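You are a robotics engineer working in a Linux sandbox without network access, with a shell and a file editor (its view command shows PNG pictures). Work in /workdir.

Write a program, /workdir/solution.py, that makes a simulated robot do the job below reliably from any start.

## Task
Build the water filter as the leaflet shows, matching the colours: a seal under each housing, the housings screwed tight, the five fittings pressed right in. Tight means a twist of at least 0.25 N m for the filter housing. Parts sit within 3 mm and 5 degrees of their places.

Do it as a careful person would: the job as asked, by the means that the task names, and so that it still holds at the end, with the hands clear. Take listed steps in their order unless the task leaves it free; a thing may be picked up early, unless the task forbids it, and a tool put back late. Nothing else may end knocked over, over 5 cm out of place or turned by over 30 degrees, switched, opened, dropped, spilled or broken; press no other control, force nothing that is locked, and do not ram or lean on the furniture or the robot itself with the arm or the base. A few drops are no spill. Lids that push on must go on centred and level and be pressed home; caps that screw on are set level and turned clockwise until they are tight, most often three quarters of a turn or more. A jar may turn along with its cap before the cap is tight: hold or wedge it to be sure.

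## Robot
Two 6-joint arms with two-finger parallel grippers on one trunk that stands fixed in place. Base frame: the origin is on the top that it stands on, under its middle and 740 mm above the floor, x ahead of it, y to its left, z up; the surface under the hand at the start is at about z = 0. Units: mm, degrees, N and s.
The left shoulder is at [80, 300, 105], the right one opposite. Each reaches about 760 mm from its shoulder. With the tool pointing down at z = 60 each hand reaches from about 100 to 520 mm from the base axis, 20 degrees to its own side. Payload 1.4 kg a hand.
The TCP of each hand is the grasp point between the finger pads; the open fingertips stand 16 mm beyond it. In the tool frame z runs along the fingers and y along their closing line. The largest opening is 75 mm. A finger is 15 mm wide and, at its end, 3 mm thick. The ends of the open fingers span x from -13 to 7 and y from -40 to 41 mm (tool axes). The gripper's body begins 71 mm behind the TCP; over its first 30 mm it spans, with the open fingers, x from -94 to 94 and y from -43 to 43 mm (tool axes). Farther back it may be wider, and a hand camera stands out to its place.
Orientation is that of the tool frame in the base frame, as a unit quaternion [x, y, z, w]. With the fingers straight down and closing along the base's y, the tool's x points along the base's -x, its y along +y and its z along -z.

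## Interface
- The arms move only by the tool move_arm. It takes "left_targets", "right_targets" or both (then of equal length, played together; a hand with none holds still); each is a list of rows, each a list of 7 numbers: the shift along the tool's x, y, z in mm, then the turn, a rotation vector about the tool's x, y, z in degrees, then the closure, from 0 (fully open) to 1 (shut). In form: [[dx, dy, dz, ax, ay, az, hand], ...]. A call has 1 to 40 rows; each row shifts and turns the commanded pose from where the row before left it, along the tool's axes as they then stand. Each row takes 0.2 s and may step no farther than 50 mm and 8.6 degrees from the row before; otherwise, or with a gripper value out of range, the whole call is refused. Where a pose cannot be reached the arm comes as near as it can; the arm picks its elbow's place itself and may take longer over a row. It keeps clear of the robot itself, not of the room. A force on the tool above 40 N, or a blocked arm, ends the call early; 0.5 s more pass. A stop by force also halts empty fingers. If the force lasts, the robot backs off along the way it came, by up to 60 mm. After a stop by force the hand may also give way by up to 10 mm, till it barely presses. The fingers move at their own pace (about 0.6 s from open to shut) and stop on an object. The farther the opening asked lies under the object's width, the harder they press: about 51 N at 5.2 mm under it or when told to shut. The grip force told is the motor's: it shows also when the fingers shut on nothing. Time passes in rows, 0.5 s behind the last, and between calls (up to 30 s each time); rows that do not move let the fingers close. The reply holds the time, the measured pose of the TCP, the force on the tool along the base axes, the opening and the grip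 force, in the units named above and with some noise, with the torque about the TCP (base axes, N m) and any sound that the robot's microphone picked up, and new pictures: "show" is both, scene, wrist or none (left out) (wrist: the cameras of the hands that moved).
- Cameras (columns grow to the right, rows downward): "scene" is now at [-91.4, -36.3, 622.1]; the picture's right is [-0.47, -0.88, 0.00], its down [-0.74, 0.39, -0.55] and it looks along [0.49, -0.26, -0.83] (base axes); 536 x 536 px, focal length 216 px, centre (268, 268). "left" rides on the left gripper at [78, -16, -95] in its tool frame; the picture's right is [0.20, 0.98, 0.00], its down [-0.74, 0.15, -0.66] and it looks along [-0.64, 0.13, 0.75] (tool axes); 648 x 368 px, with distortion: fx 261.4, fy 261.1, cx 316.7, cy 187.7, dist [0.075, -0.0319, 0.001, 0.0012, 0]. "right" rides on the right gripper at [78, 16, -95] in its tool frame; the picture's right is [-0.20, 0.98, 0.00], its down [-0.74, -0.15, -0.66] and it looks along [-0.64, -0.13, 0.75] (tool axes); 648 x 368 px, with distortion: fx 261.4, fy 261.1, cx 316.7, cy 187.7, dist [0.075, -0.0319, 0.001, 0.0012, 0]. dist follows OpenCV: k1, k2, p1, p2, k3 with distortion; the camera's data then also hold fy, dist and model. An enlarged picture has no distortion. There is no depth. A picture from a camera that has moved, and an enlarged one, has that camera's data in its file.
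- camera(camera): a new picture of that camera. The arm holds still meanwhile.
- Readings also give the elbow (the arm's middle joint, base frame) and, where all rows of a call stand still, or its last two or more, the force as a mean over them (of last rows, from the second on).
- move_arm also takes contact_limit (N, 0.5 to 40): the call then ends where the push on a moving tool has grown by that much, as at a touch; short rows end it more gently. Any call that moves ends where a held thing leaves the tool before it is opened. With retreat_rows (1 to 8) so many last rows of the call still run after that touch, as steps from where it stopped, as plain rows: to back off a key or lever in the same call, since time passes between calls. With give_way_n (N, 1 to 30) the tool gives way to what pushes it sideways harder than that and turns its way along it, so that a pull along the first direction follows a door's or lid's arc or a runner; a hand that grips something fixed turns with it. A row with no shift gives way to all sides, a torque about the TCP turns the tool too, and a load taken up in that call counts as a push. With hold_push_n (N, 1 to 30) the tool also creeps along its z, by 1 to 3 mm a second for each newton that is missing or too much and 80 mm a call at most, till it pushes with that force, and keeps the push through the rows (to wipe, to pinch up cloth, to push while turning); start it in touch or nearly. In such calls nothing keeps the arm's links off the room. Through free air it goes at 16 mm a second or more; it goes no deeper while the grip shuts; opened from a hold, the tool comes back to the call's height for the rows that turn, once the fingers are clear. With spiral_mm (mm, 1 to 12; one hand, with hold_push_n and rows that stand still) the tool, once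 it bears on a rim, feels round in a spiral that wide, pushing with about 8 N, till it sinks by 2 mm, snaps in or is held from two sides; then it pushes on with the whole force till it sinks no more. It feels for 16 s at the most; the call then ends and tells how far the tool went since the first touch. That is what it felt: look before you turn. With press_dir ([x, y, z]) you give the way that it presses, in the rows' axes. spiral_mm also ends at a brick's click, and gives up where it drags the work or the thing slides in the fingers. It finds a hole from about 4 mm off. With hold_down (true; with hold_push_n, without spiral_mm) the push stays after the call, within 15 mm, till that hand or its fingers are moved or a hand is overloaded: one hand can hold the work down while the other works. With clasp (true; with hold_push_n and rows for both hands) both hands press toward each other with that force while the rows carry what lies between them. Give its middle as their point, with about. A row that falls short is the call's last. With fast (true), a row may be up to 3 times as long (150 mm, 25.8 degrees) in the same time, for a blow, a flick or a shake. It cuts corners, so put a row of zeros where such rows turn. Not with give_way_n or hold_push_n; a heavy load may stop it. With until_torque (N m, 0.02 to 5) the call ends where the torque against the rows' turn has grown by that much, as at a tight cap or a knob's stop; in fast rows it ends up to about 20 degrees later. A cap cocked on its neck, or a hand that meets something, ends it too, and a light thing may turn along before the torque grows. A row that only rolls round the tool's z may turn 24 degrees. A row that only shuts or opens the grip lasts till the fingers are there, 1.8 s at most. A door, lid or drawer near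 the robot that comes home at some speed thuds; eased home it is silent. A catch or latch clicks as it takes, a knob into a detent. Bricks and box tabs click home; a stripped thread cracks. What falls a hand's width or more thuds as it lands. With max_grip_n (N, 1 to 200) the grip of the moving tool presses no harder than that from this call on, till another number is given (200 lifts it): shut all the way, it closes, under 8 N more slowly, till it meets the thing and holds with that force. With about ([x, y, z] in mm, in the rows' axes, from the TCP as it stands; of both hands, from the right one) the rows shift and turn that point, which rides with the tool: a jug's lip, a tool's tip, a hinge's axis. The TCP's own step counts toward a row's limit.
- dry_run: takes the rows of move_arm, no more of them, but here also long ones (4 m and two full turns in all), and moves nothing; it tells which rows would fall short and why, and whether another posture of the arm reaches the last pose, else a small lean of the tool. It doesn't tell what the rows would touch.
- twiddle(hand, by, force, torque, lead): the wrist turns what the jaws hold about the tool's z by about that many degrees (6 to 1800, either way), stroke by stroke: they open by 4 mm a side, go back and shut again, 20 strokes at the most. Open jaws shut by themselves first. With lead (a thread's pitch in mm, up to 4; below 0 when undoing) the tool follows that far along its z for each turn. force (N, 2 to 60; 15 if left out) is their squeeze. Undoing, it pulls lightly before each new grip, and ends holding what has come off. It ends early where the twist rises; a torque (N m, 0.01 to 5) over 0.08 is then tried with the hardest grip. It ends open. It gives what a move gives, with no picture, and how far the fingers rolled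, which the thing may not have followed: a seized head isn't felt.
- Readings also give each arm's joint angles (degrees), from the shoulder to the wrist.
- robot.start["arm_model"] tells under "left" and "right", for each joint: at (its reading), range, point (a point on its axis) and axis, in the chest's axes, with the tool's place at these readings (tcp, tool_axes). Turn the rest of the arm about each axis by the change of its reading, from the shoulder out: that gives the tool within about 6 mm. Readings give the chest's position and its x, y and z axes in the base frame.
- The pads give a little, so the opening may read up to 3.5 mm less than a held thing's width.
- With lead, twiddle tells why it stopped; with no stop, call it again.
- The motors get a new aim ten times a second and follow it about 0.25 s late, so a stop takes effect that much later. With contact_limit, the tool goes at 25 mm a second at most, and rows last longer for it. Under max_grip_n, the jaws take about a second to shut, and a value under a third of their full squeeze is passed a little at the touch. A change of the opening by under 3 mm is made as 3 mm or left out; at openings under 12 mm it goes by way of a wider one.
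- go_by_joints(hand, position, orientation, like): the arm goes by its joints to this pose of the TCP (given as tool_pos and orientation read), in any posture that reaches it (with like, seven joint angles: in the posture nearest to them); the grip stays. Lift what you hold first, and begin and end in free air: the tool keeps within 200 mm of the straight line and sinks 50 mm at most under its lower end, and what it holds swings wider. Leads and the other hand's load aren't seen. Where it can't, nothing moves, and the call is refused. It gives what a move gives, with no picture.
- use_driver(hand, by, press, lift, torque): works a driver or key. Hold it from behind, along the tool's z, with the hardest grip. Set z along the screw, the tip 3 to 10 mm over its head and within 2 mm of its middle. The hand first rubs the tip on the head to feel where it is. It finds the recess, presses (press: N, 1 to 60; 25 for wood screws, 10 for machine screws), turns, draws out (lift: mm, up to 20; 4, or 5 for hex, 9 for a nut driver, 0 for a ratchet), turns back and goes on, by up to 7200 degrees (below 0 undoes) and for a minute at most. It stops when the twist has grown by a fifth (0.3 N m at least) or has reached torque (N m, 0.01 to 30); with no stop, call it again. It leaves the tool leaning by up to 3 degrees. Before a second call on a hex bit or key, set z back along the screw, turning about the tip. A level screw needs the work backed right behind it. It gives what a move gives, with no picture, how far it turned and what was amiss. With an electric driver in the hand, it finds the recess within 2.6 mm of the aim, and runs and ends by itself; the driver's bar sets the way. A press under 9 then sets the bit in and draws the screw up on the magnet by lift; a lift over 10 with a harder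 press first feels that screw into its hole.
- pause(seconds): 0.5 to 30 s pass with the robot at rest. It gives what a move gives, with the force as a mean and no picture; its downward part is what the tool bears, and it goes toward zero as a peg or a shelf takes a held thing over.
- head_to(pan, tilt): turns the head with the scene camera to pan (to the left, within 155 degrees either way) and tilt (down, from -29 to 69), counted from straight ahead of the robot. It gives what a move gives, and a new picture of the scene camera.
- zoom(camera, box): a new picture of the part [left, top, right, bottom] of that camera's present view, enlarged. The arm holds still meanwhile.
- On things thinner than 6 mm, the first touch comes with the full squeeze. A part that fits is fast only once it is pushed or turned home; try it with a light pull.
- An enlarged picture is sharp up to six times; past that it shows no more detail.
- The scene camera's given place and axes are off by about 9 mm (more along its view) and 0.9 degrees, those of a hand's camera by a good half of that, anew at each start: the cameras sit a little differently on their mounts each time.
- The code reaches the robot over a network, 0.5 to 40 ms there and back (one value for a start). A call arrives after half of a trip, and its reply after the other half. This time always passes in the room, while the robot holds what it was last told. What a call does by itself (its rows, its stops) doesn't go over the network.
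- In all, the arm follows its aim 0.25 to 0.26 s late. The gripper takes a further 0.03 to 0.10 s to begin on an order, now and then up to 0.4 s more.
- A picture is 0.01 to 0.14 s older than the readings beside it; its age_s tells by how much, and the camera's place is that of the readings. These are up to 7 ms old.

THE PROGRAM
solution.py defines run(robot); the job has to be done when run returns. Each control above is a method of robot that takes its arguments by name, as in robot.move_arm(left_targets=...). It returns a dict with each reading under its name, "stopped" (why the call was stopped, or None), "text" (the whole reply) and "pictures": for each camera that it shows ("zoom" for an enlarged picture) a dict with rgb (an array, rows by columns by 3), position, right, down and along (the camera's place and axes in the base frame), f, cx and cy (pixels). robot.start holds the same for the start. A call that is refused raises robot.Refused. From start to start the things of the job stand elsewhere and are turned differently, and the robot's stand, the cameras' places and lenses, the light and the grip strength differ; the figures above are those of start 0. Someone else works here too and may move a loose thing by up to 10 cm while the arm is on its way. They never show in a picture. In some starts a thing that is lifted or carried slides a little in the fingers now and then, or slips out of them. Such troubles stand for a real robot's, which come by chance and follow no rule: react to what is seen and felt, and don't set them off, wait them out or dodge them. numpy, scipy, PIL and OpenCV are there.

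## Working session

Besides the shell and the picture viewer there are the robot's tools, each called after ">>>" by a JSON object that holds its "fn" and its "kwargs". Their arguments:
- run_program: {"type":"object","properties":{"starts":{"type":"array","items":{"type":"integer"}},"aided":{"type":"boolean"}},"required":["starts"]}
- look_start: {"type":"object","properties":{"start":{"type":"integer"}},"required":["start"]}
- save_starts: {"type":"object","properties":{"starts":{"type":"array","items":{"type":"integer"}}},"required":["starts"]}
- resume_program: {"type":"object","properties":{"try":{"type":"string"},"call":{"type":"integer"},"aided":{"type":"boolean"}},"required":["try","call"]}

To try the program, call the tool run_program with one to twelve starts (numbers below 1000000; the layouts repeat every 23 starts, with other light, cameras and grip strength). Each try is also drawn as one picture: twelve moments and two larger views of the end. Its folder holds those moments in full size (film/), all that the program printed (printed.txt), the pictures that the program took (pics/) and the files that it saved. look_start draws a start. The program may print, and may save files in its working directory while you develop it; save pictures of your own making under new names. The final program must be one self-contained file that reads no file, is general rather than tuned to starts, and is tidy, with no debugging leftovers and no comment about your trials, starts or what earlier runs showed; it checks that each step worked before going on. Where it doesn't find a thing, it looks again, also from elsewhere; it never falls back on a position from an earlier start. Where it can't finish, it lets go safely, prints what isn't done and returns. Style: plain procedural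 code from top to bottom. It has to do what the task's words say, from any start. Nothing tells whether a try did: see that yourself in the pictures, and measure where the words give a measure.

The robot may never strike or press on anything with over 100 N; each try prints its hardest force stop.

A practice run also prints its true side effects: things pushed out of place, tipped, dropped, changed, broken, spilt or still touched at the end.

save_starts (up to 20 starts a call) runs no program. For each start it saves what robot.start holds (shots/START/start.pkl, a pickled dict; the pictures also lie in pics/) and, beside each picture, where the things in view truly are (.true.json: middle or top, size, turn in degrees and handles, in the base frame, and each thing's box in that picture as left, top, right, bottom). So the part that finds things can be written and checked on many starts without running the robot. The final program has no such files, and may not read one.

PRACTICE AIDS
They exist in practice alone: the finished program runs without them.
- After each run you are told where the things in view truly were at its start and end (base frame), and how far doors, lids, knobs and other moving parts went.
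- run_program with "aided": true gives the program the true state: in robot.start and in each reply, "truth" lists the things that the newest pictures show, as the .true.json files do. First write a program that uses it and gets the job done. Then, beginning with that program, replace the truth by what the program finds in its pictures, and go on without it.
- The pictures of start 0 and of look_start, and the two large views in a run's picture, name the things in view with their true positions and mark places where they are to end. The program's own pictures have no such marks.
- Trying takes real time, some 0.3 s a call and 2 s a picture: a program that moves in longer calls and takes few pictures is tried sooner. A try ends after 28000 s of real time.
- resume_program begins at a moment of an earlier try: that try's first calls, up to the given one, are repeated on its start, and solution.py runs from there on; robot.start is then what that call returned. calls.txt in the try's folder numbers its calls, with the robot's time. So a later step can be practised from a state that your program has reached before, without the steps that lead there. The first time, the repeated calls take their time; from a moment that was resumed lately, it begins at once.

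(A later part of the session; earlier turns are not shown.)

```bash
cd /workdir; cat src/j_search.py src/z_run.py
```

```text
# ---------------------------------------------------------------- finding things again

def squared(grasp, T):
    """The pose in the hand nearest to T that the flat pads leave to a thing that is gripped across its axis."""
    T = twist([0, 0, 0, *np.cross(T[:3, 2], unit(T[:3, 2] * [1, 0, 1]))]) @ T
    return shift(0, inv(grasp.tool)[1, 3] - T[1, 3], 0) @ T


def sight_held(hand, p):
    """Finds the held thing in its hand's picture, where it may have slid, and tells whether it is still there."""
    arm = now.arms[hand]
    kind, view, down = arm.held.kind, inv(arm.eye), -arm.tool[2, :3] * [1, 0, 1]
    m, small, loose = SHAPES[kind], kind in SOCKETS and kind != 'spout', kind == 'seal' or arm.grasp.odd
    spread = ((3, 3, 2, 8, 8, 8) if loose else (2, 1, 2, 1.5, 1.5, 2) if small
              else (5, .7, 5, 1, 8, 1) if kind == 'spout' else (3, 1, 3, 2, 6, 2))

    def fit(guess, handicap):
        prior = belief(guess, inv(guess)[:3, 3], spread, m['round'] or kind == 'spout')
        T, score, _ = track(m, view @ guess, p, [6, 4, 2.5, 1.5, 1, .6][small:5 + (kind == 'spout')], prior)
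        return score - handicap, T

    def jogged(T):
        return twist(RNG.normal(0, [1.5, 0, 2, 0, 4 * DEG, 0])) @ T @ turn(2, RNG.normal(0, 5 * DEG))

    was = arm.in_hand if loose else squared(arm.grasp, arm.in_hand)
    fits = [fit(was, 0)]
    if fits[0][0] < (.36 if small else .55):
        fits += [fit(shift(*slide * down) @ turn(1, tilt * DEG) @ was @ turn(2, swing * DEG), .2 if small else .08)
                 for slide in (-7, 0, 7, 14, 21) for tilt in (-12, 0, 12) for swing in ((-15, 0, 15) if kind == 'spout' else (0,))]
    for _ in range(12 * (kind == 'spout')):
        fits.append(fit(jogged(squared(arm.grasp, arm.eye @ best_first(fits)[0][1])), .015))
    score, T = best_first(fits)[0]
    print('  held', len(now.log), f'{score:.2f}', untwist(arm.eye @ T @ inv(arm.in_hand))[:3], f'{angle_between((arm.eye @ T)[:3, 2], arm.in_hand[:3, 2]) / DEG:.1f}', arm.opening)  #dbg
    now.notes.append(('fit', len(now.log), kind, T, score))  #dbg
    if arm.opening > 3 and score > .28:
        arm.in_hand = arm.eye @ T
    return arm.opening > (3 if score > .28 else max(3, .7 * arm.width))


def move_base(T):
    for thing in now.things:
        if thing.seat:
            thing.pose = T @ inv(now.base) @ thing.pose
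    now.base = T


def forget(thing, spot):
    now.things = [it for it in now.things if it is not thing]
    now.hints.append((thing.kind, spot, 110))
    now.stale = True


def review(p, but=None):
    """Notices tall loose things that are no longer where they were."""
    for thing in things_of('housing', *NECKS):
        if thing is not but and not thing.seat and thing.pose is not None:
            shown, share = agreement(p, thing.kind, thing.pose)
            print('  review', len(now.log), thing.kind, middle(thing), f'{shown:.2f} {share:.2f}') if shown > .6 and share < .45 else 0  #dbg
            if shown > .6 and share < .2:
                forget(thing, middle(thing))


def observe(hand, but=None):
    """A hand picture with all that is known entered in it, but for one thing; 'base' is the base's pose as it shows it."""
    arm, p = now.arms[hand], look(hand)
    if arm.held:
        p['held'] = sight_held(hand, p)
        account_for(p, arm.held.kind, arm.tool @ arm.in_hand)
    for thing in now.things:
        if thing is not but and thing.pose is not None:
            account_for(p, thing.kind, thing.pose)
    T, score, info = sight_base(p, 1)
    p['base'], p['base seen'] = p['pose'] @ T if score > .35 else now.base, score > .35
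    moved = untwist(inv(now.base) @ p['base'])
    doubt = np.diag(np.linalg.inv(info[np.ix_([0, 1, 5], [0, 1, 5])] + 1e-6 * np.eye(3))) ** .5 / [.5, .5, .25 * DEG]
    trusty = score > .5 and doubt.max() < 1 and size(arm.force) < 7 and size(p['base'][:3, 3] - p['pose'][:3, 3]) < 330
    if trusty and (size(moved[:2]) > 4 or abs(moved[5]) > 1.5 * DEG):
        print('  BASE MOVED', len(now.log), f'{score:.2f}', moved * [1, 1, 1, 57, 57, 57])  #dbg
        move_base(levelled(p['base']))
    p['base shown'] = agreement(p, 'base', now.base)[0]
    account_for(p, 'base', p['base'])
    p['base score'] = score  #dbg
    review(p, but)
    return p


def rested(m, T):
    """The pose T, with its axis as steep as in a way of resting on the table, if it is nearly so."""
    tilts = np.arccos(m['rests'][:, 2, 2]) - np.arccos(np.clip(T[2, 2], -1, 1))
    tilt, centre = tilts[abs(tilts).argmin()], apply(T, m['centre'])
    return shift(*centre) @ twist([0, 0, 0, *unit(np.cross(UP, T[:3, 2])) * tilt * (abs(tilt) < 5 * DEG)]) @ shift(*-centre) @ T


def refit(p, thing, T):
    """Fits a thing again from the pose T, also nearer and farther, as the hand may be lower or higher than it is thought to be.

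    Gives a score in which the colours count too, the pose as it is seen, and how far that lies above where the thing rests.
    """
    kind, m, points = thing.kind, SHAPES[thing.kind], apply(T, SHAPES[thing.kind]['fine'])
    floor = max(points[:, 2].min(), 0) * (gaps(points, np.zeros(len(points)), obstacles('right', [thing])).min() < 5)
    T = settle(kind, T, p, [10, 6, 4], (20, 20, 1.5, 2, 2, 90))[1]
    ray, tilt = apply(T, m['centre']) - p['pose'][:3, 3], 8 if abs(m['rests'][:, 2, 2] - T[2, 2]).min() > .03 else 2
    fits = [settle(kind, shift(*ray * rise / min(ray[2], -60)) @ T, p, [4, 2.5, 1.5, 1], (20, 20, 2.5, tilt, tilt, 90))
            for rise in (0, -12, -6, 6)[:1 if kind == 'spout' else 4]]
    score, T = best_first([(score - .004 * abs(S - T)[2, 3], S) for score, S in fits])[0]
    score += .3 * (agreement(p, kind, T)[1] - .5) + dial_bonus(p, kind, T)
    T = T if floor > 3 else rested(m, T)
    error = apply(T, m['fine'])[:, 2].min() - floor
    return score - (max(abs(error) - 3, 0) / 20) ** 2, T, error


def resight(p, thing, enough):
    """Finds a loose thing again in a picture, where it was or near there; tells whether it did so with enough of a score."""
    kind = thing.kind
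    score, T, error = refit(p, thing, thing.pose)
    score -= .2 * (kind == 'spout')
    for fits in candidates(kind, p, middle(thing), 130):
        near = [S for other, S in best_first(fits) if other > max(.25, score - .4) and plausible(kind, S, thing)
                and (score < .4 or size(apply(S, SHAPES[kind]['centre']) - middle(thing)) < 40)]
        for other, S, height in (refit(p, thing, S) for S in near[:3]):
            if other - .05 > score:
                score, T, error = other - .05, S, height
        if score > SURE + .1:
            break
    now.notes.append(('fit', len(now.log), kind, inv(p['pose']) @ T, score))  #dbg
    print('  seen', len(now.log), kind, f'{score:.2f} {agreement(p, kind, T)[1]:.2f}', apply(T, SHAPES[kind]['centre']), apply(T, SHAPES[kind]['centre']) - middle(thing), T[:3, 2], f'{error:.1f}')  #dbg
    if score > enough:
        along = T[:3, 2] @ thing.pose[:3, 2]
        thing.pose, thing.error = raised(T @ END_FOR_END if kind == 'housing' and along < 0 else T, -error), error
        if kind == 'housing':
            thing.doubtful = thing.doubtful or abs(along) < .8
            check_ends(dict(p, pose=raised(p['pose'], -error)), thing)
    return score > enough


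def tells_turn(thing, cameras):
    """Whether cameras at these poses show a seated thing whole, and from where its turn can be told, if that matters."""
    m, local = SHAPES[thing.kind], inv(cameras) @ thing.pose
    x, y, z = np.moveaxis(local[..., :3, :3] @ m['dots'].T + local[..., :3, 3:], -2, 0)
    framed = ((abs(x) < 1.1 * z) & (y > -.66 * z) & (y < .3 * z))[..., m['dots'][:, 2] > 24].all(-1)
    return framed & (abs(unit(inv(local)[..., :3, 3] - m['dots'].max(0) * UP)[..., 0]) < .75) | m['round'] | (not thing.seat)


def stand_off(hand, thing):
    """Brings a hand's camera to where it sees a thing well, this hand's if it can; gives that hand."""
    near, spot = 120 + SHAPES[thing.kind]['reach'] / 2, apply(thing.pose, SHAPES[thing.kind]['dots'].mean(0))
    for far, steep in ((near + 110, 55), (near + 200, 75)):
        for viewer in sorted(hands(), key=lambda other: other != hand):
            choice = viewpoints(viewer, spot, near, far, steep * DEG, 25)
            choice = choice[tells_turn(thing, forward(viewer, choice) @ now.arms[viewer].eye)]
            if len(choice) and attempt(travel, viewer, choice[abs(size((choice - now.arms[viewer].q) * SWEEP) - 160).argmin()]):
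                return viewer
    return hand


def relocate(hand, thing):
    """Finds a loose thing again from here or else from nearby, or gives it up for lost; tells whether it was found."""
    if resight(observe(hand, thing), thing, CLEAR - .12 * (thing.kind == 'spout')):
        return True
    if resight(observe(stand_off(hand, thing), thing), thing, .42):
        return True
    forget(thing, middle(thing))
    return False


def look_into(thing):
    """Looks at one end of a housing, to tell its mouth from its bottom."""
    options = [(abs(unit((forward(hand, q) @ now.arms[hand].eye)[:3, 3] - middle(thing)) @ thing.pose[:3, 2]), hand, q)
               for hand in hands() for q in viewpoints(hand, middle(thing), 190, 300, 60 * DEG, 45)]
    for _, hand, q in sorted(options, key=lambda option: -option[0] - RNG.uniform(0, .1))[:3]:
        if thing.doubtful and attempt(travel, hand, q) and not relocate(hand, thing):
            break
    thing.doubtful = False


def overview(p):
    """Enters the robot and all that is known into a scene picture."""
    p['pose'] = now.scene['pose']
    mask_robot(p)
    account_for(p, 'base', now.base)
    for thing in now.things:
        account_for(p, thing.kind, thing.pose)
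    return p


def rescan():
    """Parks the arms and goes over the table again with the scene camera."""
    for hand in SIDE:
        park(hand)
    find_things(overview(mosaic()), now.base[:3, 3], 520)
    now.stale = False


def in_sight(camera, spots, tops):
    """How well a hand's camera at this pose shows each of the spots, given the heights of what stands on the table."""
    x, y, z = apply(inv(camera), spots).T
    shown = (abs(x) < z) & (y > -.6 * z) & (y < .25 * z)
    for height in (20, 28, 45, 70, 100, 135):
        point = spots + (camera[:3, 3] - spots) * (height - spots[:, 2:]) / (camera[2, 3] - spots[:, 2:])
        i, j = np.clip((point - CELLS[0, 0])[:, :2] / CELL + .5, 0, np.array(tops.shape) - 1).astype(int).T
        shown &= tops[i, j] < height
    return shown * np.clip((480 - size(spots - camera[:3, 3])) / 240, 0, 1)


def search(views):
    """Looks for the missing things with the hands' cameras, where they are likeliest to be."""
    tops, solids = np.zeros(CELLS.shape[:2]), obstacles('right')
    for height in (4, 20, 28, 45, 70, 100, 135):
        tops[np.min([distance(solid, CELLS + [0, 0, height]) for solid in solids], 0) < 0] = height
    x, y = CELLS[..., 0], CELLS[..., 1]
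    spaced = (x % 20 == 0) & (y % 20 == 0) & (x > 20) & (y > now.wall) & (y < 300) & (now.fields[0][2] > 0) & (tops < 40)
    spots = CELLS[spaced] + (tops[spaced, None] + 8) * UP
    usual, left = (.06 + now.unseen[spaced] + (now.fields[1][2][spaced] < 9)) * (tops[spaced] == 0) + .02, np.ones(len(spots))
    for _ in range(views):
        if not missing():
            break
        hope = left * (usual + sum(np.exp(-(size(spots - spot) / radius) ** 2) * 3000 / radius ** 1.7
                                   for kind, spot, radius in now.hints if kind in missing()))
        options = [(hand, q, in_sight(forward(hand, q) @ now.arms[hand].eye, spots, tops))
                   for spot in RNG.choice(spots, 5, p=hope / hope.sum()) for hand in hands()
                   for q in viewpoints(hand, spot, 170, 340, 55 * DEG, 45)[:25]]
        if options:
            hand, q, shown = max(options, key=lambda option: option[2] @ hope)
            left *= 1 - .85 * shown
            print('  search', len(now.log), hand, missing(), (shown * hope) @ spots / (shown @ hope), f'{shown @ hope:.0f} of {hope.sum():.0f}')  #dbg
            if attempt(travel, hand, q):
                find_things(observe(hand), forward(hand, q)[:3, 3], 420)
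    now.hints = [hint for hint in now.hints if hint[0] in missing()]
    map_room(now.scene)


# ---------------------------------------------------------------- the job

def recover():
    """Notes the approach that failed, gets both hands clear and finds out whether they still hold anything."""
    now.failures.append(now.goal)
    for hand, arm in now.arms.items():
        if size(arm.q - PARK) > .15:
            if arm.held:
                attempt(check_hold, hand)
            elif arm.closure == 1:
                attempt(grip, hand, min(arm.opening + 12, 75))
            attempt(withdraw, hand)


def complete(seat):
    """Does what is left to do at a seat."""
    if not seat.sits:
        mount(seat)
    if seat.kind == 'housing' and not seat.tight:
        tighten(seat)
    if seat.kind in SOCKETS and not seat.snapped:
        press(seat)
    if not SHAPES[seat.kind]['round']:
        align(seat)


def plan_job():
    """The seats in the leaflet's order; of the necks, the one farthest from the arms comes first."""
    necks = sorted(NECKS, key=lambda colour: -min(size((now.base @ NECKS[colour])[:2, 3] - (60, y)) for y in (-300, 300)))
    fittings = [seat_for(kind, SOCKETS[kind][1]) for kind in ('bung', 'gauge', 'elbow', 'spout', 'knob')]
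    now.seats = [seat_for(kind or colour, colour) for kind in ('seal', None, 'housing') for colour in necks] + fittings
    now.seats += [seat for seat in fittings if not SHAPES[seat.kind]['round']]  # a last look at which way they point


def build():
    while now.seats:
        setbacks = 0
        while not attempt(complete, now.seats[0]):
            recover()
            setbacks += 1
            require(len(now.log) < 1600, 'too long')  #dbg
            require(setbacks < 20, f'giving up on the {now.seats[0].kind}')
        seat = now.seats[0]  #dbg
        now.seats, now.failures = now.seats[1:], []
        checkpoint('done ' + seat.kind)  #dbg


def prepare():
    survey()
    calibrate()
    search(8)
    plan_job()
    checkpoint('prepared')  #dbg


def run(robot):
    wake(robot)
    if attempt(prepare):
        attempt(build)
        for seat in now.seats:
            print(f'Not done: the {seat.kind} at the {seat.colour} seat')
    else:
        print('Not done: nothing has been built')
    if holder():
        attempt(lay_down, holder(), now.seats[0])
    for hand in SIDE:
        attempt(park, hand)
```

```bash
cd /workdir; cat src/l_mounting.py; cat dev/M.py dev/x_fit.py dev/why.py dev/hard.py
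```

```text
# ---------------------------------------------------------------- mounting things on the base

TIGHT = .34  # N m of twist beyond that of free turning
MISSES = np.mgrid[-5.6:5.7:.35, -5.6:5.7:.35, :1].reshape(3, -1).T  # where an opening may be, from where it appears to be
TURNING = dict(GRASPS, housing=np.array([
    SimpleNamespace(tool=G, width=width, opening=opening, cost=cost, back=np.zeros(3)) for height in (97, 88, 76)
    for G, width, opening, cost in across(56, (height,), (0,), spare=14, leans=range(-60, 61, 15), cost=(97 - height) / 20)]))
TURNING['spout'] = np.r_[  # by its neck, else by its body; the upright pipe slips in the fingers
    all_grasps('spout', [(shift(0, -36, 0) @ G, *rest) for G, *rest in across(9.4, (131,), (2,), (90, 270), 0, 24, range(-60, 61, 10))]),
    [SimpleNamespace(**dict(vars(grasp), cost=grasp.cost + (15 if grasp.width < 10 else 2))) for grasp in GRASPS['spout']]]


def seat_for(kind, colour):
    """A thing's place on the base, with heights counted from there.

    turned counts a housing's steps of ten degrees.
    It is brought in at rise, meets the rim unless it is centred to within play, is in once it is below inside,
    and is lowered to short with the given push.
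    """
    if kind in SOCKETS:
        pose, heights, push = SOCKETS[kind][0] @ shift(0, 0, SOCKET_TOP - 15), (24, 15, 8.3 if kind == 'spout' else 11, 1.5, 1.1), 9
    else:
        pose = NECKS[colour] @ shift(0, 0, DECK)
        heights, push = {'seal': ((28, 15, 18, 13, 1.6), 0), 'housing': ((104, 15, 13.2, 10, 1.6), 4)}.get(kind, ((32, 23, 12, 0, 2.4), 2))
    return SimpleNamespace(kind=kind, colour=colour, pose=pose, push=push, thing=None, hand=None,
                           sits=False, snapped=False, tight=False, turned=0, **dict(zip(('rise', 'rim', 'inside', 'short', 'play'), heights)))


def offset_from(hand, seat):
    """Looks at the held thing over its seat; gives the seat's place and the thing's offset from it."""
    arm, p = now.arms[hand], observe(hand)
    require(p['held'], f'the {seat.kind} has slipped out')
    require(p['base seen'] or p['base shown'] < .2, 'the base is not to be seen')
    place = (p['base'] @ seat.pose)[:3, 3]
    print('  off', len(now.log), f"base {p['base score']:.2f}", place - (now.base @ seat.pose)[:3, 3], (arm.tool @ arm.in_hand)[:3, 3] - place, (arm.tool @ arm.in_hand)[:2, 2] / DEG, arm.force)  #dbg
    return place, (arm.tool @ arm.in_hand)[:3, 3] - place


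def push_home(hand, seat, tool):
    """Pushes the fitting that the hand holds harder and harder, till it snaps in."""
    arm, q, push = now.arms[hand], inverse(hand, tool)[0], 16
    for _ in range(7):
        seat.snapped = seat.snapped or 'snap' in drive(hand, [q], 5, press=push, still=2)['text']
        print('  push', len(now.log), f'{push:.0f}', seat.snapped, (inv(tool) @ now.arms[hand].tool)[:3, 3], now.arms[hand].force)  #dbg
        if seat.snapped or size(arm.force) > 35 or push > 36:
            break
        push += min(4.5, 36.5 - size(arm.force))
    drive(hand, [q], 12, press=1)


def insert(hand, seat, spin):
    """Lowers the held thing into its seat, trying other spots as long as it meets the rim."""
    arm, fitting = now.arms[hand], seat.kind in SOCKETS
    odds, aim, drift = (1 + (size(MISSES) / 3.5) ** 2) ** -3, np.zeros(3), np.zeros(3)
    catches = np.exp(-(size(MISSES[:, None] - MISSES) / seat.play) ** 4)

    def tool_at(height):
        facing = arm.tool @ arm.in_hand if SHAPES[seat.kind]['round'] else now.base @ seat.pose @ spin
        return shift(*place + aim - drift + height * UP) @ turn(2, np.arctan2(facing[1, 0], facing[0, 0])) @ inv(arm.in_hand)

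    planned = arm.in_hand
    place, off = offset_from(hand, seat)
    require(size(apply(arm.in_hand @ inv(planned), [(0, 0, 0), (0, 0, -60)]) - [(0, 0, 0), (0, 0, -60)]).max() < 9,
            f'the {seat.kind} has slid in the fingers')
    if seat.kind == 'housing':
        pinpoint(hand, tool_at(seat.rise), tool_at(seat.rise - 12), arm.in_hand[:3, 3], 2)
        drive(hand, line(hand, tool_at(78)), 8, still=2)
        require(short_of(hand, tool_at(78)) < 10, 'the housing has caught on the cartridge')
    for _ in range(14 if fitting else 4 if seat.kind == 'seal' else 7):
        drive(hand, line(hand, tool_at(seat.rim + 8)), 10, still=2)
        place, off = offset_from(hand, seat)
        pinpoint(hand, tool_at(seat.rim + 4), tool_at(seat.rim - 6), arm.in_hand[:3, 3], seat.play * .6)
        path = line(hand, tool_at(seat.short - 1))
        seat.snapped = 'snap' in drive(hand, [*path, path[-1]], 5, press=[0] * len(path) + [seat.push], still=2)['text']
        place, off = offset_from(hand, seat)
        if seat.snapped or off[2] < seat.inside and size(off[:2]) < (2 if seat.kind == 'seal' else 5):
            break
        require(off[2] < seat.rim + 7, f'something is in the way of the {seat.kind}')
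        drive(hand, line(hand, tool_at(seat.rim + 3)), 10)
        ray = place + off - (arm.tool @ arm.eye)[:3, 3]
        for spot, weight in ((off, .75), (aim, .4)):
            odds *= 1 - weight * np.exp(-(size(MISSES - spot * [1, 1, 0]) / seat.play) ** 4)
        odds *= np.exp(-(size(MISSES + ray * [1, 1, 0] * np.clip(seat.rim - off[2], -2, 2) / ray[2]) / 4) ** 2)
        aim, drift = MISSES[(catches @ odds).argmax()], np.clip(drift + .35 * (off - aim) * [1, 1, 0], -4, 4)
        print('  MISS', len(now.log), 'next', aim, drift)  #dbg
    else:
        require(seat.kind == 'seal', f'the {seat.kind} does not go in')
    aim, drift = np.zeros((2, 3)) if fitting else (aim, drift)
    if fitting and rate_pushes(hand, arm.tool @ arm.in_hand, [present_grasp(hand)])[0] < 8:
        push_home(hand, seat, tool_at(0))
    elif seat.push:
        drive(hand, line(hand, tool_at(off[2] + 1))[-1:], 12)


def measure(seat):
    """The seated thing's pose from its seat, as the hand's camera shows it from here or else from nearby; None if it is not seen."""
    thing, play = seat.thing, .3 if seat.kind in SOCKETS else 1
    facing, found = levelled(inv(now.base) @ thing.pose)[:3, :3], None
    for view in range(4):
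        if view:
            seat.hand = stand_off(seat.hand, thing)
        p = observe(seat.hand, thing)
        T = p['base'] @ seat.pose
        T[:3, :3] = T[:3, :3] @ facing
        yaws = [0] if SHAPES[thing.kind]['round'] else range(-40 - 40 * view, 41 + 40 * view, 10)
        guesses = [raised(T, height) @ turn(2, yaw * DEG) for height in (0, 6, 12) for yaw in yaws]
        score, S = max((settle(thing.kind, S, p, [4, 2.5, 1.5, 1], (play, play, 4, 1, 1, 20)) for S in guesses), key=lambda fit: fit[0])
        now.notes.append(('fit', len(now.log), thing.kind, inv(p['pose']) @ S, score))  #dbg
        print('  measured', len(now.log), f"{score:.2f} base {p['base score']:.2f}", untwist(inv(p['base'] @ seat.pose) @ S) * [1, 1, 1, 57, 57, 57], tells_turn(thing, p['pose']))  #dbg
        if score > .45 and p['base seen']:
            found = inv(p['base'] @ seat.pose) @ S
            thing.pose = now.base @ seat.pose @ shift(0, 0, found[2, 3]) @ turn(2, untwist(levelled(found))[5])
            if tells_turn(thing, p['pose']):
                break
    return found


def holder():
    return next((hand for hand, arm in now.arms.items() if arm.held), None)


def still_outside(hand, seat):
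    """Whether the hand still holds the thing and has not got it into its seat."""
    arm, p = now.arms[hand], observe(hand)
    off = (arm.tool @ arm.in_hand - p['base'] @ seat.pose)[:3, 3]
    return p['held'] and not seat.snapped and (off[2] > seat.inside or size(off[:2]) > 8)


def bring(seat):
    """Brings a thing to its seat, by way of the table where it has to be gripped anew, and lets go of it there."""
    for _ in range(5):
        plan = None if holder() else fetch(seat.kind, seat)
        hand = holder()
        arm = now.arms[hand]
        cost = rate_seats(hand, arm.held, seat, [present_grasp(hand)])[:, 0]
        if arm.doubts < 2 and cost.min() < (40 if plan is None or plan.place is None else 2):
            break
        lay_down(hand, seat)
    require(arm.held, f'the {seat.kind} cannot be brought to its place')
    spin = SPINS[cost.argmin()]
    print('SEAT', len(now.log), seat.kind, f'{cost.min():.1f}', cost.argmin() * 15)  #dbg
    checkpoint('held ' + seat.kind)  #dbg
    arm.doubts += 1
    travel(hand, inverse(hand, raised(now.base @ seat.pose @ spin, seat.rise + 4) @ inv(arm.in_hand))[0])
    if arm.opening < arm.width - 3:
        check_hold(hand)
    if not attempt(insert, hand, seat, spin) and still_outside(hand, seat):
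        arm.held.trouble[hand] += 1.5
        drive(hand, line(hand, raised(arm.tool, max(5, seat.rise + seat.pose[2, 3] - (arm.tool @ arm.in_hand)[2, 3]))), 10)
        require(False, f'the {seat.kind} has to be brought in anew')
    arm.held.seat, seat.thing, seat.hand = seat, arm.held, hand
    let_go(hand)


def unseat(seat, complaint):
    """Takes a thing that turns out not to be in its seat for a loose one again."""
    thing = seat.thing
    thing.seat = seat.thing = None
    seat.sits, seat.turned = False, 0
    relocate(seat.hand, thing)
    require(False, complaint)


def mount(seat):
    """Puts a thing in its seat and checks how it sits."""
    if not seat.thing:
        bring(seat)
    found = measure(seat)
    height = found[2, 3] if found is not None else 0 if seat.kind in SOCKETS else np.inf
    if not seat.snapped and height > (13.3 if seat.kind == 'housing' else 11 if seat.kind in SOCKETS else 3):
        unseat(seat, f'the {seat.kind} does not sit right')
    seat.sits = True
    checkpoint('mounted ' + seat.kind)  #dbg


def plan_stroke(thing, angles):
    """The hand and grasp that can best turn a seated thing, and through which of the angles."""
    grasps, best = TURNING[thing.kind], (np.inf,)
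    for hand in hands():
        cost = rate_holds(hand, thing, thing.pose @ turn(2, angles), grasps, 0)
        for first in range(36 if thing.kind == 'housing' else 1):
            total = (np.maximum.accumulate(cost[first:])[1:] / 2 + [grasp.cost for grasp in grasps] + thing.trouble[hand]
                     + 2.5 * angles[-1] / (angles[first + 1:, None] - angles[first]))
            last, g = np.unravel_index(total.argmin(), total.shape)
            best = min(best, (total.min(), hand, grasps[g], angles[first:first + last + 2]), key=lambda plan: plan[0])
    require(len(best) > 1, f'the {thing.kind} cannot be turned')
    print('STROKE', len(now.log), f'{best[0]:.1f}', best[1], inv(best[2].tool)[:3, 2], inv(best[2].tool)[:3, 3], best[3][[0, -1]] / DEG)  #dbg
    return best[1:]


def close_in(hand, thing, grasp, angles):
    """Brings the open fingers round a seated thing; gives the postures that turn it through the angles."""
    tools = thing.pose @ turn(2, angles) @ grasp.tool
    path = np.array(way_out(hand, inverse(hand, tools[0])[0], hand_balls(hand, grasp.opening), obstacles(hand)))
    was = now.base @ thing.seat.pose
    travel(hand, path[-1], grasp.opening)
    drive(hand, path[-1:], 8)
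    correction = shift(*(observe(hand)['base'] @ thing.seat.pose - was)[:3, 3])
    require(size(correction[:3, 3]) < 9, 'the base has moved')
    drive(hand, inverse(hand, correction @ forward(hand, path[::-1]))[0], 9, still=2)
    return inverse(hand, correction @ tools)[0]


def tighten(seat):
    """Screws a housing down, stroke by stroke, till the twist rises, and checks that it has come down."""
    thing = seat.thing
    hand, grasp, angles = plan_stroke(thing, -10 * DEG * np.arange(61))
    arm, stroke, seat.hand = now.arms[hand], close_in(hand, thing, grasp, angles), hand
    felt, squeeze, limit, at = [.06] * 3, 26, seat.turned + 200, 0
    while felt[-1] < np.median(felt) + TIGHT and seat.turned < limit:
        if at == 0:
            grip(hand, 0, squeeze)
            require(abs(arm.opening - grasp.width) < 6, 'the fingers missed the housing')
        some = stroke[at + 1:at + (4 if seat.turned < 75 else 2)]
        drive(hand, some, 15, press=squeeze / 6, max_grip_n=squeeze)
        at, seat.turned = at + len(some), seat.turned + len(some)
        felt.append(arm.torque[2])
        print('  turn', len(now.log), seat.turned, (inv(forward(hand, some[-1])) @ arm.tool)[:3, 3], arm.force, (arm.torque * 100).round(), arm.opening)  #dbg
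        if felt[-1] > np.median(felt) + TIGHT / 2:
            squeeze = min(squeeze + 10, 56)
        if at == len(stroke) - 1 and felt[-1] < np.median(felt) + TIGHT:
            drive(hand, some[-1:], 15, still=0)
            grip(hand, grasp.opening)
            drive(hand, stroke[::-1], 28, still=2)
            at = 0
    drive(hand, stroke[at:at + 1], 15, still=0)
    grip(hand, grasp.opening)
    withdraw(hand)
    found = measure(seat)
    require(seat.turned < limit and (found is None or found[2, 3] < 8), 'the housing is not tight')
    seat.tight = True


def press(seat):
    """Grips a fitting anew that has not snapped into its socket yet, and pushes it home."""
    thing, options = seat.thing, []
    poses, grasps = spun(thing.kind, thing.pose), GRASPS[thing.kind]
    for hand in hands():
        cost = rate_holds(hand, thing, poses, grasps, 0) + rate_pushes(hand, poses, grasps) + [grasp.cost for grasp in grasps]
        options.append((cost.min() + thing.trouble[hand], hand, *np.unravel_index(cost.argmin(), cost.shape)))
    cost, hand, spin, g = min(options)
    print('PRESS', len(now.log), f'{cost:.1f}', hand, inv(grasps[g].tool)[:3, 2], inv(grasps[g].tool)[:3, 3])  #dbg
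    require(cost < np.inf, f'the {thing.kind} cannot be pressed')
    thing.trouble[hand] += 4
    seat.hand = hand
    q = close_in(hand, thing, grasps[g], np.array([spin * 15 * DEG]))[0]
    grip(hand, 0, 55)
    gripped = now.arms[hand].opening > 3
    if gripped:
        push_home(hand, seat, raised(forward(hand, q), (now.base @ seat.pose - thing.pose)[2, 3]))
    grip(hand, grasps[g].opening)
    withdraw(hand)
    found = measure(seat)
    if found is None and not gripped:
        unseat(seat, f'the {thing.kind} is not in its socket')
    require(seat.snapped or found is not None and found[2, 3] < 1.5, f'the {thing.kind} is not pressed home')
    seat.snapped = True


def align(seat):
    """Turns a fitting in its socket till it points as the leaflet shows."""
    thing = seat.thing
    for _ in range(9):
        found = measure(seat)
        require(found is not None, f'the {thing.kind} is not to be seen')
        angle = -untwist(found)[5]
        if abs(angle) < 2.2 * DEG:
            return
        seat.hand, grasp, angles = plan_stroke(thing, np.linspace(0, angle, 2 + int(abs(angle) / (10 * DEG))))
        stroke = close_in(seat.hand, thing, grasp, angles)
        grip(seat.hand, 0)
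        drive(seat.hand, stroke, 8, press=1, still=2)
        thing.pose = thing.pose @ turn(2, angles[-1])
        grip(seat.hand, grasp.opening)
        withdraw(seat.hand)
    require(False, f'the {thing.kind} does not point the right way')
import sys,zlib,traceback,glob,pickle,time,json;sys.path.insert(0,'/workdir')
for _f in sorted(glob.glob('/workdir/'+__import__('os').environ.get('SRC','src')+'/*.py')): exec(compile(open(_f).read(),_f,'exec'))
from mont import mont
np.set_printoptions(precision=2,suppress=True,linewidth=200)
def runlog(d): return pickle.load(open(d+'/log.pkl','rb'))
def runpic(d,L,i,cam):
    p=dict(L[i][2]['pictures'][cam]);f=f'{d}/pics/{i:03d}_{cam}.png';p['rgb']=cv2.imread(f)[...,::-1].copy();return p
def old_survey(d):
    L=runlog(d);sc=runpic(d,L,2,'scene');n=[i for i,l in enumerate(L) if l[0]=='camera'][0]
    big=cv2.resize(sc['rgb'],None,fx=4,fy=4,interpolation=cv2.INTER_CUBIC)
    for i in range(3,n):
        u,v=L[i][1]['box'][:2];t=runpic(d,L,i,'zoom')['rgb'];o=big[4*v:4*v+536,4*u:4*u+536];o[:]=np.clip(t*(o.mean((0,1))/t.mean((0,1))),0,255)
    b=np.array([L[i][1]['box'] for i in range(3,n)])*4;u,v=b[:,:2].min(0);U,V=b[:,2:].max(0)
    return dict(sc,rgb=big[v:V,u:U].copy(),f=sc['f']*4,cx=sc['cx']*4-u,cy=sc['cy']*4-v),L[n][2]['truth']
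SURV=sorted(glob.glob('/workdir/runs/00[89]_start*'))
KIND={'filter base':'base','seal ring':'seal','sediment cartridge':'yellow','carbon cartridge':'black','resin cartridge':'orange','filter housing':'housing','inlet elbow':'elbow','pressure gauge':'gauge','drain bung':'bung','tap knob':'knob','swan spout':'spout'}
def show(p,g=1.4): return np.clip(p['image'][...,::-1]*g,0,255).astype(np.uint8)
def paint(im,p,m,Tc,col=(0,255,255),z=1,screens=()):
    c=outline(m,Tc,p,600)
    for u in (pixel(p,apply(Tc,c['points']))+.5)*z-.5: cv2.circle(im,tuple(np.round(u).astype(int).tolist()),1 if z>1 else 0,col,-1)
def crop(p,m,Tc,n=260,screens=(),pad=1.4):
    uv=pixel(p,apply(Tc,m['faces'].reshape(-1,3)));w=min(np.ptp(uv,axis=0).max()*pad,700);c=(uv.min(0)+uv.max(0))/2;z=n/w
    A=np.array([[z,0,n/2-z*c[0]],[0,z,n/2-z*c[1]]]);im=cv2.warpAffine(show(p),A,(n,n),flags=cv2.INTER_CUBIC)
    for u in pixel(p,apply(Tc,outline(m,Tc,p,150)['points'])): cv2.circle(im,tuple(np.round(A@np.r_[u,1]).astype(int).tolist()),1,(0,255,255),-1)
    return im
PAL=np.array([(150,120,90),(255,255,255),(0,0,0),(0,0,220),(0,130,255),(0,230,230),(90,150,190),(0,170,0),(255,50,0),(255,200,120)],np.uint8)
def load(path):
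    vars(now).update(pickle.loads(zlib.decompress(open(path,'rb').read())));now.log=[];now.notes=[]
def looks_of(run):
    d=glob.glob(f'/workdir/runs/{run}*')[0];log,notes=pickle.load(open(d+'/log.pkl','rb'))
    looks=[n for n in notes if n[0]=='look'];files=sorted(glob.glob(d+'/pics/*_right.png')+glob.glob(d+'/pics/*_left.png'),key=lambda f:int(f.split('/')[-1].split('_')[0]))[-len(looks):]
    for n,fn in zip(looks,files):
        p=picture(dict(n[8],rgb=cv2.imread(fn)[...,::-1].copy()));p['screens'].append(screen(p,apply(inv(n[4]),hand_faces(n[5]))));p['pose']=n[3];p['n']=n[2];p['note']=n
        yield p
def sheet(ims,k):
    ims=list(ims);ims+=[ims[0]*0]*(-len(ims)%k);cv2.imwrite('/tmp/a.png',np.vstack([np.hstack(ims[i:i+k]) for i in range(0,len(ims),k)]))
def checkpoint(name=''): pass
def states(d): return sorted(glob.glob(d+'/state_*.pkl'),key=lambda f:int(f.split('_')[-1][:-4]))
def state_before(d,n):
    fs=states(d);ok=[f for f in fs if int(f.split('_')[-1][:-4])<=n];load(ok[-1] if ok else fs[0]);return (ok or fs)[-1 if ok else 0]
def at(run,n):
    d=glob.glob('/workdir/runs/'+run+'*')[0];f=state_before(d,n)
    log,notes=pickle.load(open(d+'/log.pkl','rb'))
    for l in log[max(0,n-40):n]:
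        if l: take_readings(l[2])
    for t in now.things: vars(t).setdefault('doubtful',False);vars(t).setdefault('relays',0)
    for a in now.arms.values(): vars(a).setdefault('width',a.opening)
    vars(now).setdefault('failures',[]);now.log=[None]*n
    return f
def prepared_n(run):
    d=glob.glob('/workdir/runs/'+run+'*')[0]
    return [int(l.split()[1]) for l in open(d+'/trace.txt') if l.startswith('==') and 'prepared' in l][0]
def at_clean(run,n):
    """the state before call n, with the room map as it was when the job was prepared"""
    at(run,prepared_n(run));map_room(now.scene);keep={k:getattr(now,k) for k in ('fields','unseen','wall','scene')}
    f=at(run,n);vars(now).update(keep);now.failures=[]
    for t in now.things: t.trouble=dict.fromkeys(SIDE,0)
    return f
def last_fit(run,n,kind):
    d=glob.glob('/workdir/runs/'+run+'*')[0];log,notes=pickle.load(open(d+'/log.pkl','rb'))
    f=[x for x in notes if x[0]=='fit' and x[2]==kind and x[1]<=n][-1];l=[x for x in notes if x[0]=='look' and x[2]==f[1]][0]
    return l[3]@f[3]
def tell(plan): 
    print('   plan',plan and (round(plan.cost,1),plan.hand,'relay'*(plan.place is not None),'odd'*plan.grasp.odd,inv(plan.grasp.tool)[:3,2],inv(plan.grasp.tool)[:3,3]))
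def mounted_till(run,kind):
    """the prepared state with everything before this kind mounted; gives its seat"""
    at_clean(run,prepared_n(run));plan_job()
    for seat in now.seats:
        if seat.kind==kind: return seat
        loose=[t for t in things_of(seat.kind) if not t.seat]
        th=loose[0] if loose else SimpleNamespace(kind=seat.kind,trouble=dict.fromkeys(SIDE,0),doubtful=False,relays=0)
        if not loose: now.things.append(th)
        th.seat=seat;seat.thing=th;th.pose=now.base@seat.pose@shift(0,0,5*(seat.kind=='housing'))
ALL=[d.split('/')[-1] for d in sorted(glob.glob('/workdir/runs/04[35]_*')) if any('prepared' in l for l in open(d+'/trace.txt'))]
def angle_between(a, b): return np.arccos(np.clip((a * b).sum(-1), -1, 1))
now.tints={};_picture=picture
def picture(raw,camera=None): return _picture(raw,camera or raw['rgb'].shape[0]==368 and ('l' if 0 else 'h'))


def plan_job():
    now.seats = [seat_for(kind, SOCKETS[kind][1]) for kind in ('bung', 'gauge', 'elbow', 'spout', 'knob')]
    for c in NECKS:
        now.things.append(SimpleNamespace(kind='housing', pose=now.base @ NECKS[c] @ shift(0, 0, 35), seat=True, doubtful=False, trouble={}))
    WANTED['housing'] = 6


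def build():
    while now.seats:
        setbacks, first = 0, len(now.log)
        while not attempt(complete, now.seats[0]):
            recover()
            setbacks += 1
            if setbacks > 4 or len(now.log) > first + 220:
                print('Not done', now.seats[0].kind)
                if holder():
                    return
                break
        seat = now.seats[0]
        now.seats, now.failures = now.seats[1:], []
        checkpoint('done ' + seat.kind)
exec(open('/workdir/dev/M.py').read());cv2.setNumThreads(1)
def why(hand,th,tool,opening,back):
    balls=hand_balls(hand,opening);solids=obstacles(hand,[th]);P=np.array([tool,tool@shift(*back),raised(tool,LIFT)]);q,room=inverse(hand,P)
    c,r=body_balls(hand,q,balls);g=gaps(c,r,solids)[:,np.r_[:len(balls),len(balls)+2:len(r)]];k=np.unravel_index(g.argmin(),g.shape)
    print('    z',tool[:3,2],'x',tool[:3,0],'q',(q[0]/DEG).round(),'room',(room/DEG).round(),'leeway',leeway(hand,q).round(),'clear',clearance(hand,q,balls,solids)[:,:2].min(0).round(),'worst',k[0],c[:,np.r_[:len(balls),len(balls)+2:len(r)]][k].round(),'low %.1f'%lowest(tool,balls))
# plans for things as a recorded picture shows them: hard.py RUN:kind:n ...
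exec(open('/workdir/dev/M.py').read());cv2.setNumThreads(1)
def picture_at(run,want,kind):
    d=glob.glob(f'/workdir/runs/{run}*')[0];log,notes=pickle.load(open(d+'/log.pkl','rb'))
    looks=[n for n in notes if n[0]=='look'];files=sorted(glob.glob(d+'/pics/*_right.png')+glob.glob(d+'/pics/*_left.png'),key=lambda f:int(f.split('/')[-1].split('_')[0]))[-len(looks):]
    n,fn=min(zip(looks,files),key=lambda x:abs(x[0][2]-want));at_clean(run,n[2])
    p=picture(dict(n[8],rgb=cv2.imread(fn)[...,::-1].copy()));p['pose']=n[3];faces=apply(inv(n[4]),hand_faces(n[5]));p['screens'].append(screen(p,faces))
    for uv in pixel(p, faces[faces[..., 2].min(1) > 5]): cv2.fillConvexPoly(p['known'], np.round(uv).astype(np.int32), 1)
    p['known'] &= p['label'] == COLOURS.index('black')
    for a in now.arms.values(): a.held=None
    now.things=[t for t in now.things if t.pose is not None and (t.kind!=kind or t.seat)]
    for t in now.things: account_for(p,t.kind,t.pose)
    account_for(p,'base',now.base);now.hints=[(kind,n[3][:3,3]*[1,1,0],110)]
    return p
def trial(th):
    seat=seat_for(th.kind,SOCKETS[th.kind][1] if th.kind in SOCKETS else th.kind if th.kind in NECKS else next((s.colour for s in now.seats if s.kind==th.kind and not s.sits),'black'))
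    for k in range(4):
        t0=time.time();plan=plan_fetch([th],seat);tell(plan)
        if not plan or plan.place is None: break
        arm=now.arms[plan.hand];arm.held,arm.in_hand,arm.grasp,arm.opening=th,inv(plan.grasp.tool),plan.grasp,plan.grasp.width;th.pose=None
        options=[(plan.hand,[present_grasp(plan.hand)],np.zeros(1))]
        lay=plan_relay(th,seat,options,RELAY_COST+2,SHAPES[th.kind]['rests'][:2]);hung=False
        if not lay or lay.cost>2*HANGING_COST:
            c,pose=hanging(th.kind,present_grasp(plan.hand));lay=plan_relay(th,seat,options,50,[pose]) or lay;hung=round(c,1)
        print('      lay',lay and (round(lay.cost,1),'hung',hung,lay.place[:3,3].round(),lay.place[2,:3]),'%.0fs'%(time.time()-t0))
        arm.held=None
        if not lay: break
        R=spun(th.kind,SHAPES[th.kind]['rests']).reshape(-1,4,4);r=R[(R[:,2,:3]@lay.place[2,:3]).argmax()]
        T=lay.place@twist([0,0,0,*unit(np.cross(r[2,:3],lay.place[2,:3]))*angle_between(r[2,:3],lay.place[2,:3])])
        th.pose=raised(T,-apply(T,SHAPES[th.kind]['corners'])[:,2].min())
if __name__=='__main__' and len(sys.argv)>1 and ':' in sys.argv[1]:
  for a in sys.argv[1:]:
    run,kind,n=a.split(':');p=picture_at(run,int(n),kind)
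    fits=best_first([f for fits in candidates(kind,p,p['pose'][:3,3],420) for f in fits if plausible(kind,f[1])])
    th=SimpleNamespace(kind=kind,pose=fits[0][1],seat=None,doubtful=False,relays=0,trouble=dict.fromkeys(SIDE,0));now.things.append(th)
    print(a,'%.2f'%fits[0][0],middle(th),th.pose[:3,2]);trial(th)
```

```bash
cd /workdir; grep -n "elbow\|==" runs/049_start33/trace.txt | head -80; cat runs/049_start33/printed.txt | head -40
```

```text
16:  found 14 elbow 0.80 [ 361.6 -614.6    8.9] [ 0.3  1.  -0. ]
43:== 57 prepared cpu 30 t 138
62:== 90 held bung cpu 52 t 229
70:== 102 mounted bung cpu 54 t 254
88:== 133 done bung cpu 56 t 311
109:== 173 held gauge cpu 185 t 515
118:== 188 mounted gauge cpu 188 t 546
119:== 188 done gauge cpu 188 t 546
120:PLAN 189 elbow 42.1 right [ 366.6 -619.5    8.9] relay odd [ 0.7  0.3 -0.6] [-24.5  -0.6  34.6] [  0   0 -40]
121:  seen 194 elbow 0.68 0.81 [ 371.1 -619.9    9.3] [ 4.4 -0.3  0.4] [ 0.3  1.  -0. ] 0.4
127:  seen 205 elbow 0.89 0.99 [ 178.  -532.1   10.9] [ 1.8 -2.2  2. ] [-1.   0.3  0. ] 2.0
128:PLAN 206 elbow 28.6 right [ 178.  -532.1    8.9] relay  [-0.9  0.  -0.3] [29.1 -7.6 23.1] [  0   0 -28]
130:  seen 210 elbow 0.97 0.99 [ 175.4 -533.4   10.7] [-2.7 -1.3  1.8] [-0.9  0.3  0. ] 1.8
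137:  seen 222 elbow 0.91 0.97 [ 135.1 -541.5   12.6] [ 0.3 -1.6  3.7] [-0.9  0.5  0. ] 3.7
138:PLAN 223 elbow 11.4 right [ 135.1 -541.5    8.9]   [ 0.8  0.  -0.6] [-23.7   7.6  32.4] [  0   0 -28]
139:  seen 228 elbow 0.83 0.95 [ 136.8 -540.7   12.2] [1.7 0.8 3.3] [-0.9  0.5  0. ] 3.4
140:PLAN 229 elbow 18.2 right [ 136.8 -540.7    8.9]   [ 0.8  0.  -0.6] [-23.7   7.6  32.4] [  0   0 -28]
141:  seen 231 elbow 0.88 0.95 [ 135.9 -540.3   12.7] [-0.9  0.4  3.8] [-0.9  0.5  0. ] 3.8
142:PLAN 232 elbow 29.7 right [ 135.9 -540.3    8.8] relay  [-0.9  0.  -0.3] [29.1 -7.6 23.1] [  0   0 -28]
143:  seen 235 elbow 0.84 0.97 [ 135.1 -541.6   11.2] [-0.8 -1.3  2.4] [-0.9  0.5  0. ] 2.0
149:  seen 247 elbow 0.91 0.99 [ 118.9 -525.9   12. ] [ 0.7 -0.2  3.1] [-1.   0.3  0. ] 3.1
150:PLAN 248 elbow 11.3 right [ 118.9 -525.9    8.9]   [ 0.8  0.  -0.6] [-23.7   7.6  32.4] [  0   0 -28]
151:  seen 252 elbow 0.88 0.95 [ 120.  -525.6   11.9] [1.1 0.2 3. ] [-1.   0.3 -0. ] 3.0
152:PLAN 253 elbow 35.5 right [ 120.  -525.6    8.9] relay  [-0.9  0.  -0.3] [29.1 -7.6 23.1] [  0   0 -28]
153:  seen 255 elbow 0.92 0.97 [ 118.7 -526.4   11.4] [-1.3 -0.7  2.6] [-1.   0.3  0. ] 2.6
159:  seen 269 elbow 1.00 1.00 [174.5 109.5  10.6] [-1.8 -1.6  1.7] [-1.  -0.1 -0. ] 1.7
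160:PLAN 270 elbow 11.3 right [174.5 109.5   8.9]   [ 0.8  0.  -0.6] [-23.7   7.6  32.4] [  0   0 -28]
161:  seen 274 elbow 0.93 0.99 [173.7 111.6  12. ] [-0.8  2.2  3.1] [-1.  -0.1 -0. ] 2.7
162:PLAN 275 elbow 29.7 left [173.7 111.6   9.3] relay  [-1.  0.  0.] [31.  -7.6 12.5] [  0   0 -28]
163:  seen 280 elbow 0.91 0.98 [181.2 112.    8.6] [ 7.5  0.4 -0.7] [-1.  -0.1 -0. ] -0.9
169:  seen 292 elbow 0.89 0.99 [139.3 108.2   8.7] [-1.  -0.  -0.2] [-1.  0. -0.] -0.2
170:Setback: the elbow cannot be brought to its place
172:PLAN 294 elbow 11.8 right [139.3 108.2   8.9]   [ 0.8  0.  -0.6] [-23.7   7.6  32.4] [  0   0 -28]
173:  seen 297 elbow 0.97 0.99 [133.7 107.4  12. ] [-5.6 -0.8  3.1] [-1. -0. -0.] 3.0
174:PLAN 298 elbow 33.1 right [133.7 107.4   9.1] relay  [ 1.  0. -0.] [-31.    7.6  12.5] [  0   0 -28]
175:  seen 300 elbow 1.05 0.99 [133.3 107.5  11.6] [-0.4  0.2  2.5] [-1.  0. -0.] 2.8
181:  seen 311 elbow 1.00 0.98 [143.4 106.7  11.7] [-1.4 -2.9  2.8] [-1. -0.  0.] 2.8
182:PLAN 312 elbow 13.1 right [143.4 106.7   8.9]   [ 0.8  0.  -0.6] [-23.7   7.6  32.4] [  0   0 -28]
183:  seen 316 elbow 0.91 0.99 [143.1 107.5  12.2] [-0.3  0.8  3.4] [-1.  -0.1 -0. ] 3.1
184:PLAN 317 elbow 36.7 right [143.1 107.5   9.2] relay  [-1.  0.  0.] [31.  -7.6 12.5] [  0   0 -28]
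185:  seen 320 elbow 0.90 0.97 [143.6 105.9  11.9] [ 0.4 -1.6  2.7] [-1. -0. -0.] 2.9
191:  seen 332 elbow 0.91 0.99 [130.2 115.7  11.6] [-0.9 -3.2  2.7] [-1.  -0.1  0. ] 2.7
192:PLAN 333 elbow 11.4 right [130.2 115.7   8.9]   [ 0.8  0.  -0.6] [-23.7   7.6  32.4] [  0   0 -28]
193:  seen 338 elbow 0.90 0.95 [130.8 118.3  12.1] [0.6 2.6 3.2] [-1.  -0.1  0. ] 2.9
194:PLAN 339 elbow 40.1 right [130.8 118.3   9.2] relay  [ 1.  0. -0.] [-31.    7.6  12.5] [  0   0 -28]
195:  seen 341 elbow 1.02 0.99 [129.9 118.3  11.8] [-0.9  0.   2.6] [-1. -0.  0.] 2.9
201:  seen 353 elbow 1.05 0.99 [137.7 121.8  11.7] [-0.6 -2.5  2.8] [-1.  -0.2  0. ] 2.8
202:PLAN 354 elbow 15.6 right [137.7 121.8   8.9]   [ 0.8  0.  -0.6] [-23.7   7.6  32.4] [  0   0 -28]
203:  seen 358 elbow 0.92 0.96 [138.  122.8  12.5] [0.3 1.  3.6] [-1.  -0.2  0. ] 3.3
204:PLAN 359 elbow 43.6 right [138.  122.8   9.2] relay  [-1.  0.  0.] [31.  -7.6 12.5] [  0   0 -28]
205:  seen 361 elbow 0.94 0.97 [137.4 121.3  11.5] [-0.6 -1.5  2.3] [-1.  -0.2  0. ] 2.5
211:  seen 372 elbow 0.89 0.99 [160.5 114.   10.7] [-0.7 -2.2  1.8] [-1.   0.1  0. ] 1.8
212:PLAN 373 elbow 11.3 right [160.5 114.    8.9]   [ 0.8  0.  -0.6] [-23.7   7.6  32.4] [  0   0 -28]
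214:  seen 377 elbow 0.83 0.95 [160.7 116.   12. ] [0.2 2.  3.2] [-1.   0.1 -0. ] 2.8
217:PLAN 388 elbow 47.5 right [160.7 116.    9.3] relay  [-1.  0.  0.] [31.  -7.6 12.5] [  0   0 -28]
218:  seen 390 elbow 0.93 0.98 [160.9 114.5  11.4] [ 0.2 -1.5  2.1] [-1.   0.1  0. ] 2.1
224:  seen 401 elbow 0.90 0.99 [141.6 117.3  11. ] [-3.4 -3.2  2.1] [-1.   0.1  0. ] 2.1
225:Setback: the elbow cannot be brought to its place
227:PLAN 403 elbow 11.3 right [141.6 117.3   8.9]   [ 0.8  0.  -0.6] [-23.7   7.6  32.4] [  0   0 -28]
229:  seen 406 elbow 0.83 0.98 [143.  120.   11.5] [1.4 2.7 2.6] [-1.   0.1 -0. ] 2.6
230:PLAN 407 elbow 51.3 right [143.  120.    8.9] relay  [ 1.   0.  -0.2] [-30.5   7.6  17.9] [  0   0 -28]
231:  seen 409 elbow 0.97 0.99 [142.7 119.9  11.4] [-0.2 -0.1  2.5] [-1.   0.1 -0. ] 2.3
237:  seen 420 elbow 0.94 0.97 [124.6 120.5  12.1] [ 0.1 -3.   3.2] [-1.  -0.2  0. ] 3.2
238:PLAN 421 elbow 15.6 right [124.6 120.5   8.9]   [ 0.8  0.  -0.6] [-23.7   7.6  32.4] [  0   0 -28]
239:  seen 425 elbow 0.91 0.90 [125.4 120.9  12.5] [0.8 0.4 3.7] [-1.  -0.3  0. ] 3.3
240:PLAN 426 elbow 54.2 left [125.4 120.9   9.3] relay  [ 1.  0. -0.] [-31.    7.6  12.5] [  0   0 -28]
241:  seen 430 elbow 0.95 1.00 [133.2 123.8   7.6] [ 7.8  2.9 -1.7] [-1.  -0.2  0. ] -1.3
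247:  seen 442 elbow 1.03 0.98 [147.   82.2   8.1] [-0.8 -2.1 -0.8] [-1.  0.  0.] -0.8
248:PLAN 443 elbow 11.8 right [147.   82.2   8.9]   [ 0.8  0.  -0.6] [-23.7   7.6  32.4] [  0   0 -28]
249:  seen 446 elbow 0.94 0.96 [140.3  80.6  11. ] [-6.7 -1.5  2.1] [-1.  0.  0.] 2.2
250:PLAN 447 elbow 54.2 right [140.3  80.6   8.9]   [ 0.9  0.  -0.5] [-26.8   7.6  28. ] [  0   0 -28]
251:  seen 449 elbow 0.89 0.99 [140.1  80.6  12. ] [-0.3 -0.   3.1] [-1.  0.  0.] 2.7
252:PLAN 450 elbow 57.7 right [140.1  80.6   9.3] relay  [ 1.  0. -0.] [-31.    7.6  12.5] [  0   0 -28]
253:  seen 452 elbow 1.01 0.97 [139.9  80.8  11.5] [-0.2  0.1  2.2] [-1.  0. -0.] 2.6
259:  seen 463 elbow 1.00 0.99 [113.5 105.9  12.1] [-1.4 -4.   3.2] [-1.  -0.1  0. ] 3.2
260:PLAN 464 elbow 12.7 right [113.5 105.9   8.9]   [ 0.8  0.  -0.6] [-23.7   7.6  32.4] [  0   0 -28]
261:  seen 468 elbow 0.91 0.98 [114.2 107.6  12.4] [0.7 1.7 3.5] [-1.  -0.1 -0. ] 3.3
262:PLAN 469 elbow 61.1 left [114.2 107.6   9.1] relay  [ 1.  0. -0.] [-31.    7.6  12.5] [  0   0 -28]
264:  seen 475 elbow 0.96 0.99 [122.4 109.7   7.6] [ 8.2  2.2 -1.6] [-1.  -0.1  0. ] -1.3
270:  seen 486 elbow 0.93 0.96 [169.6 159.4   9.1] [ 0.9 -3.7  0.2] [-0.7 -0.7  0. ] 0.2
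the bung is not pressed home
the elbow cannot be brought to its place
the elbow cannot be brought to its place
the elbow cannot be brought to its place
Not done elbow
 calls 596 cpu 367
```

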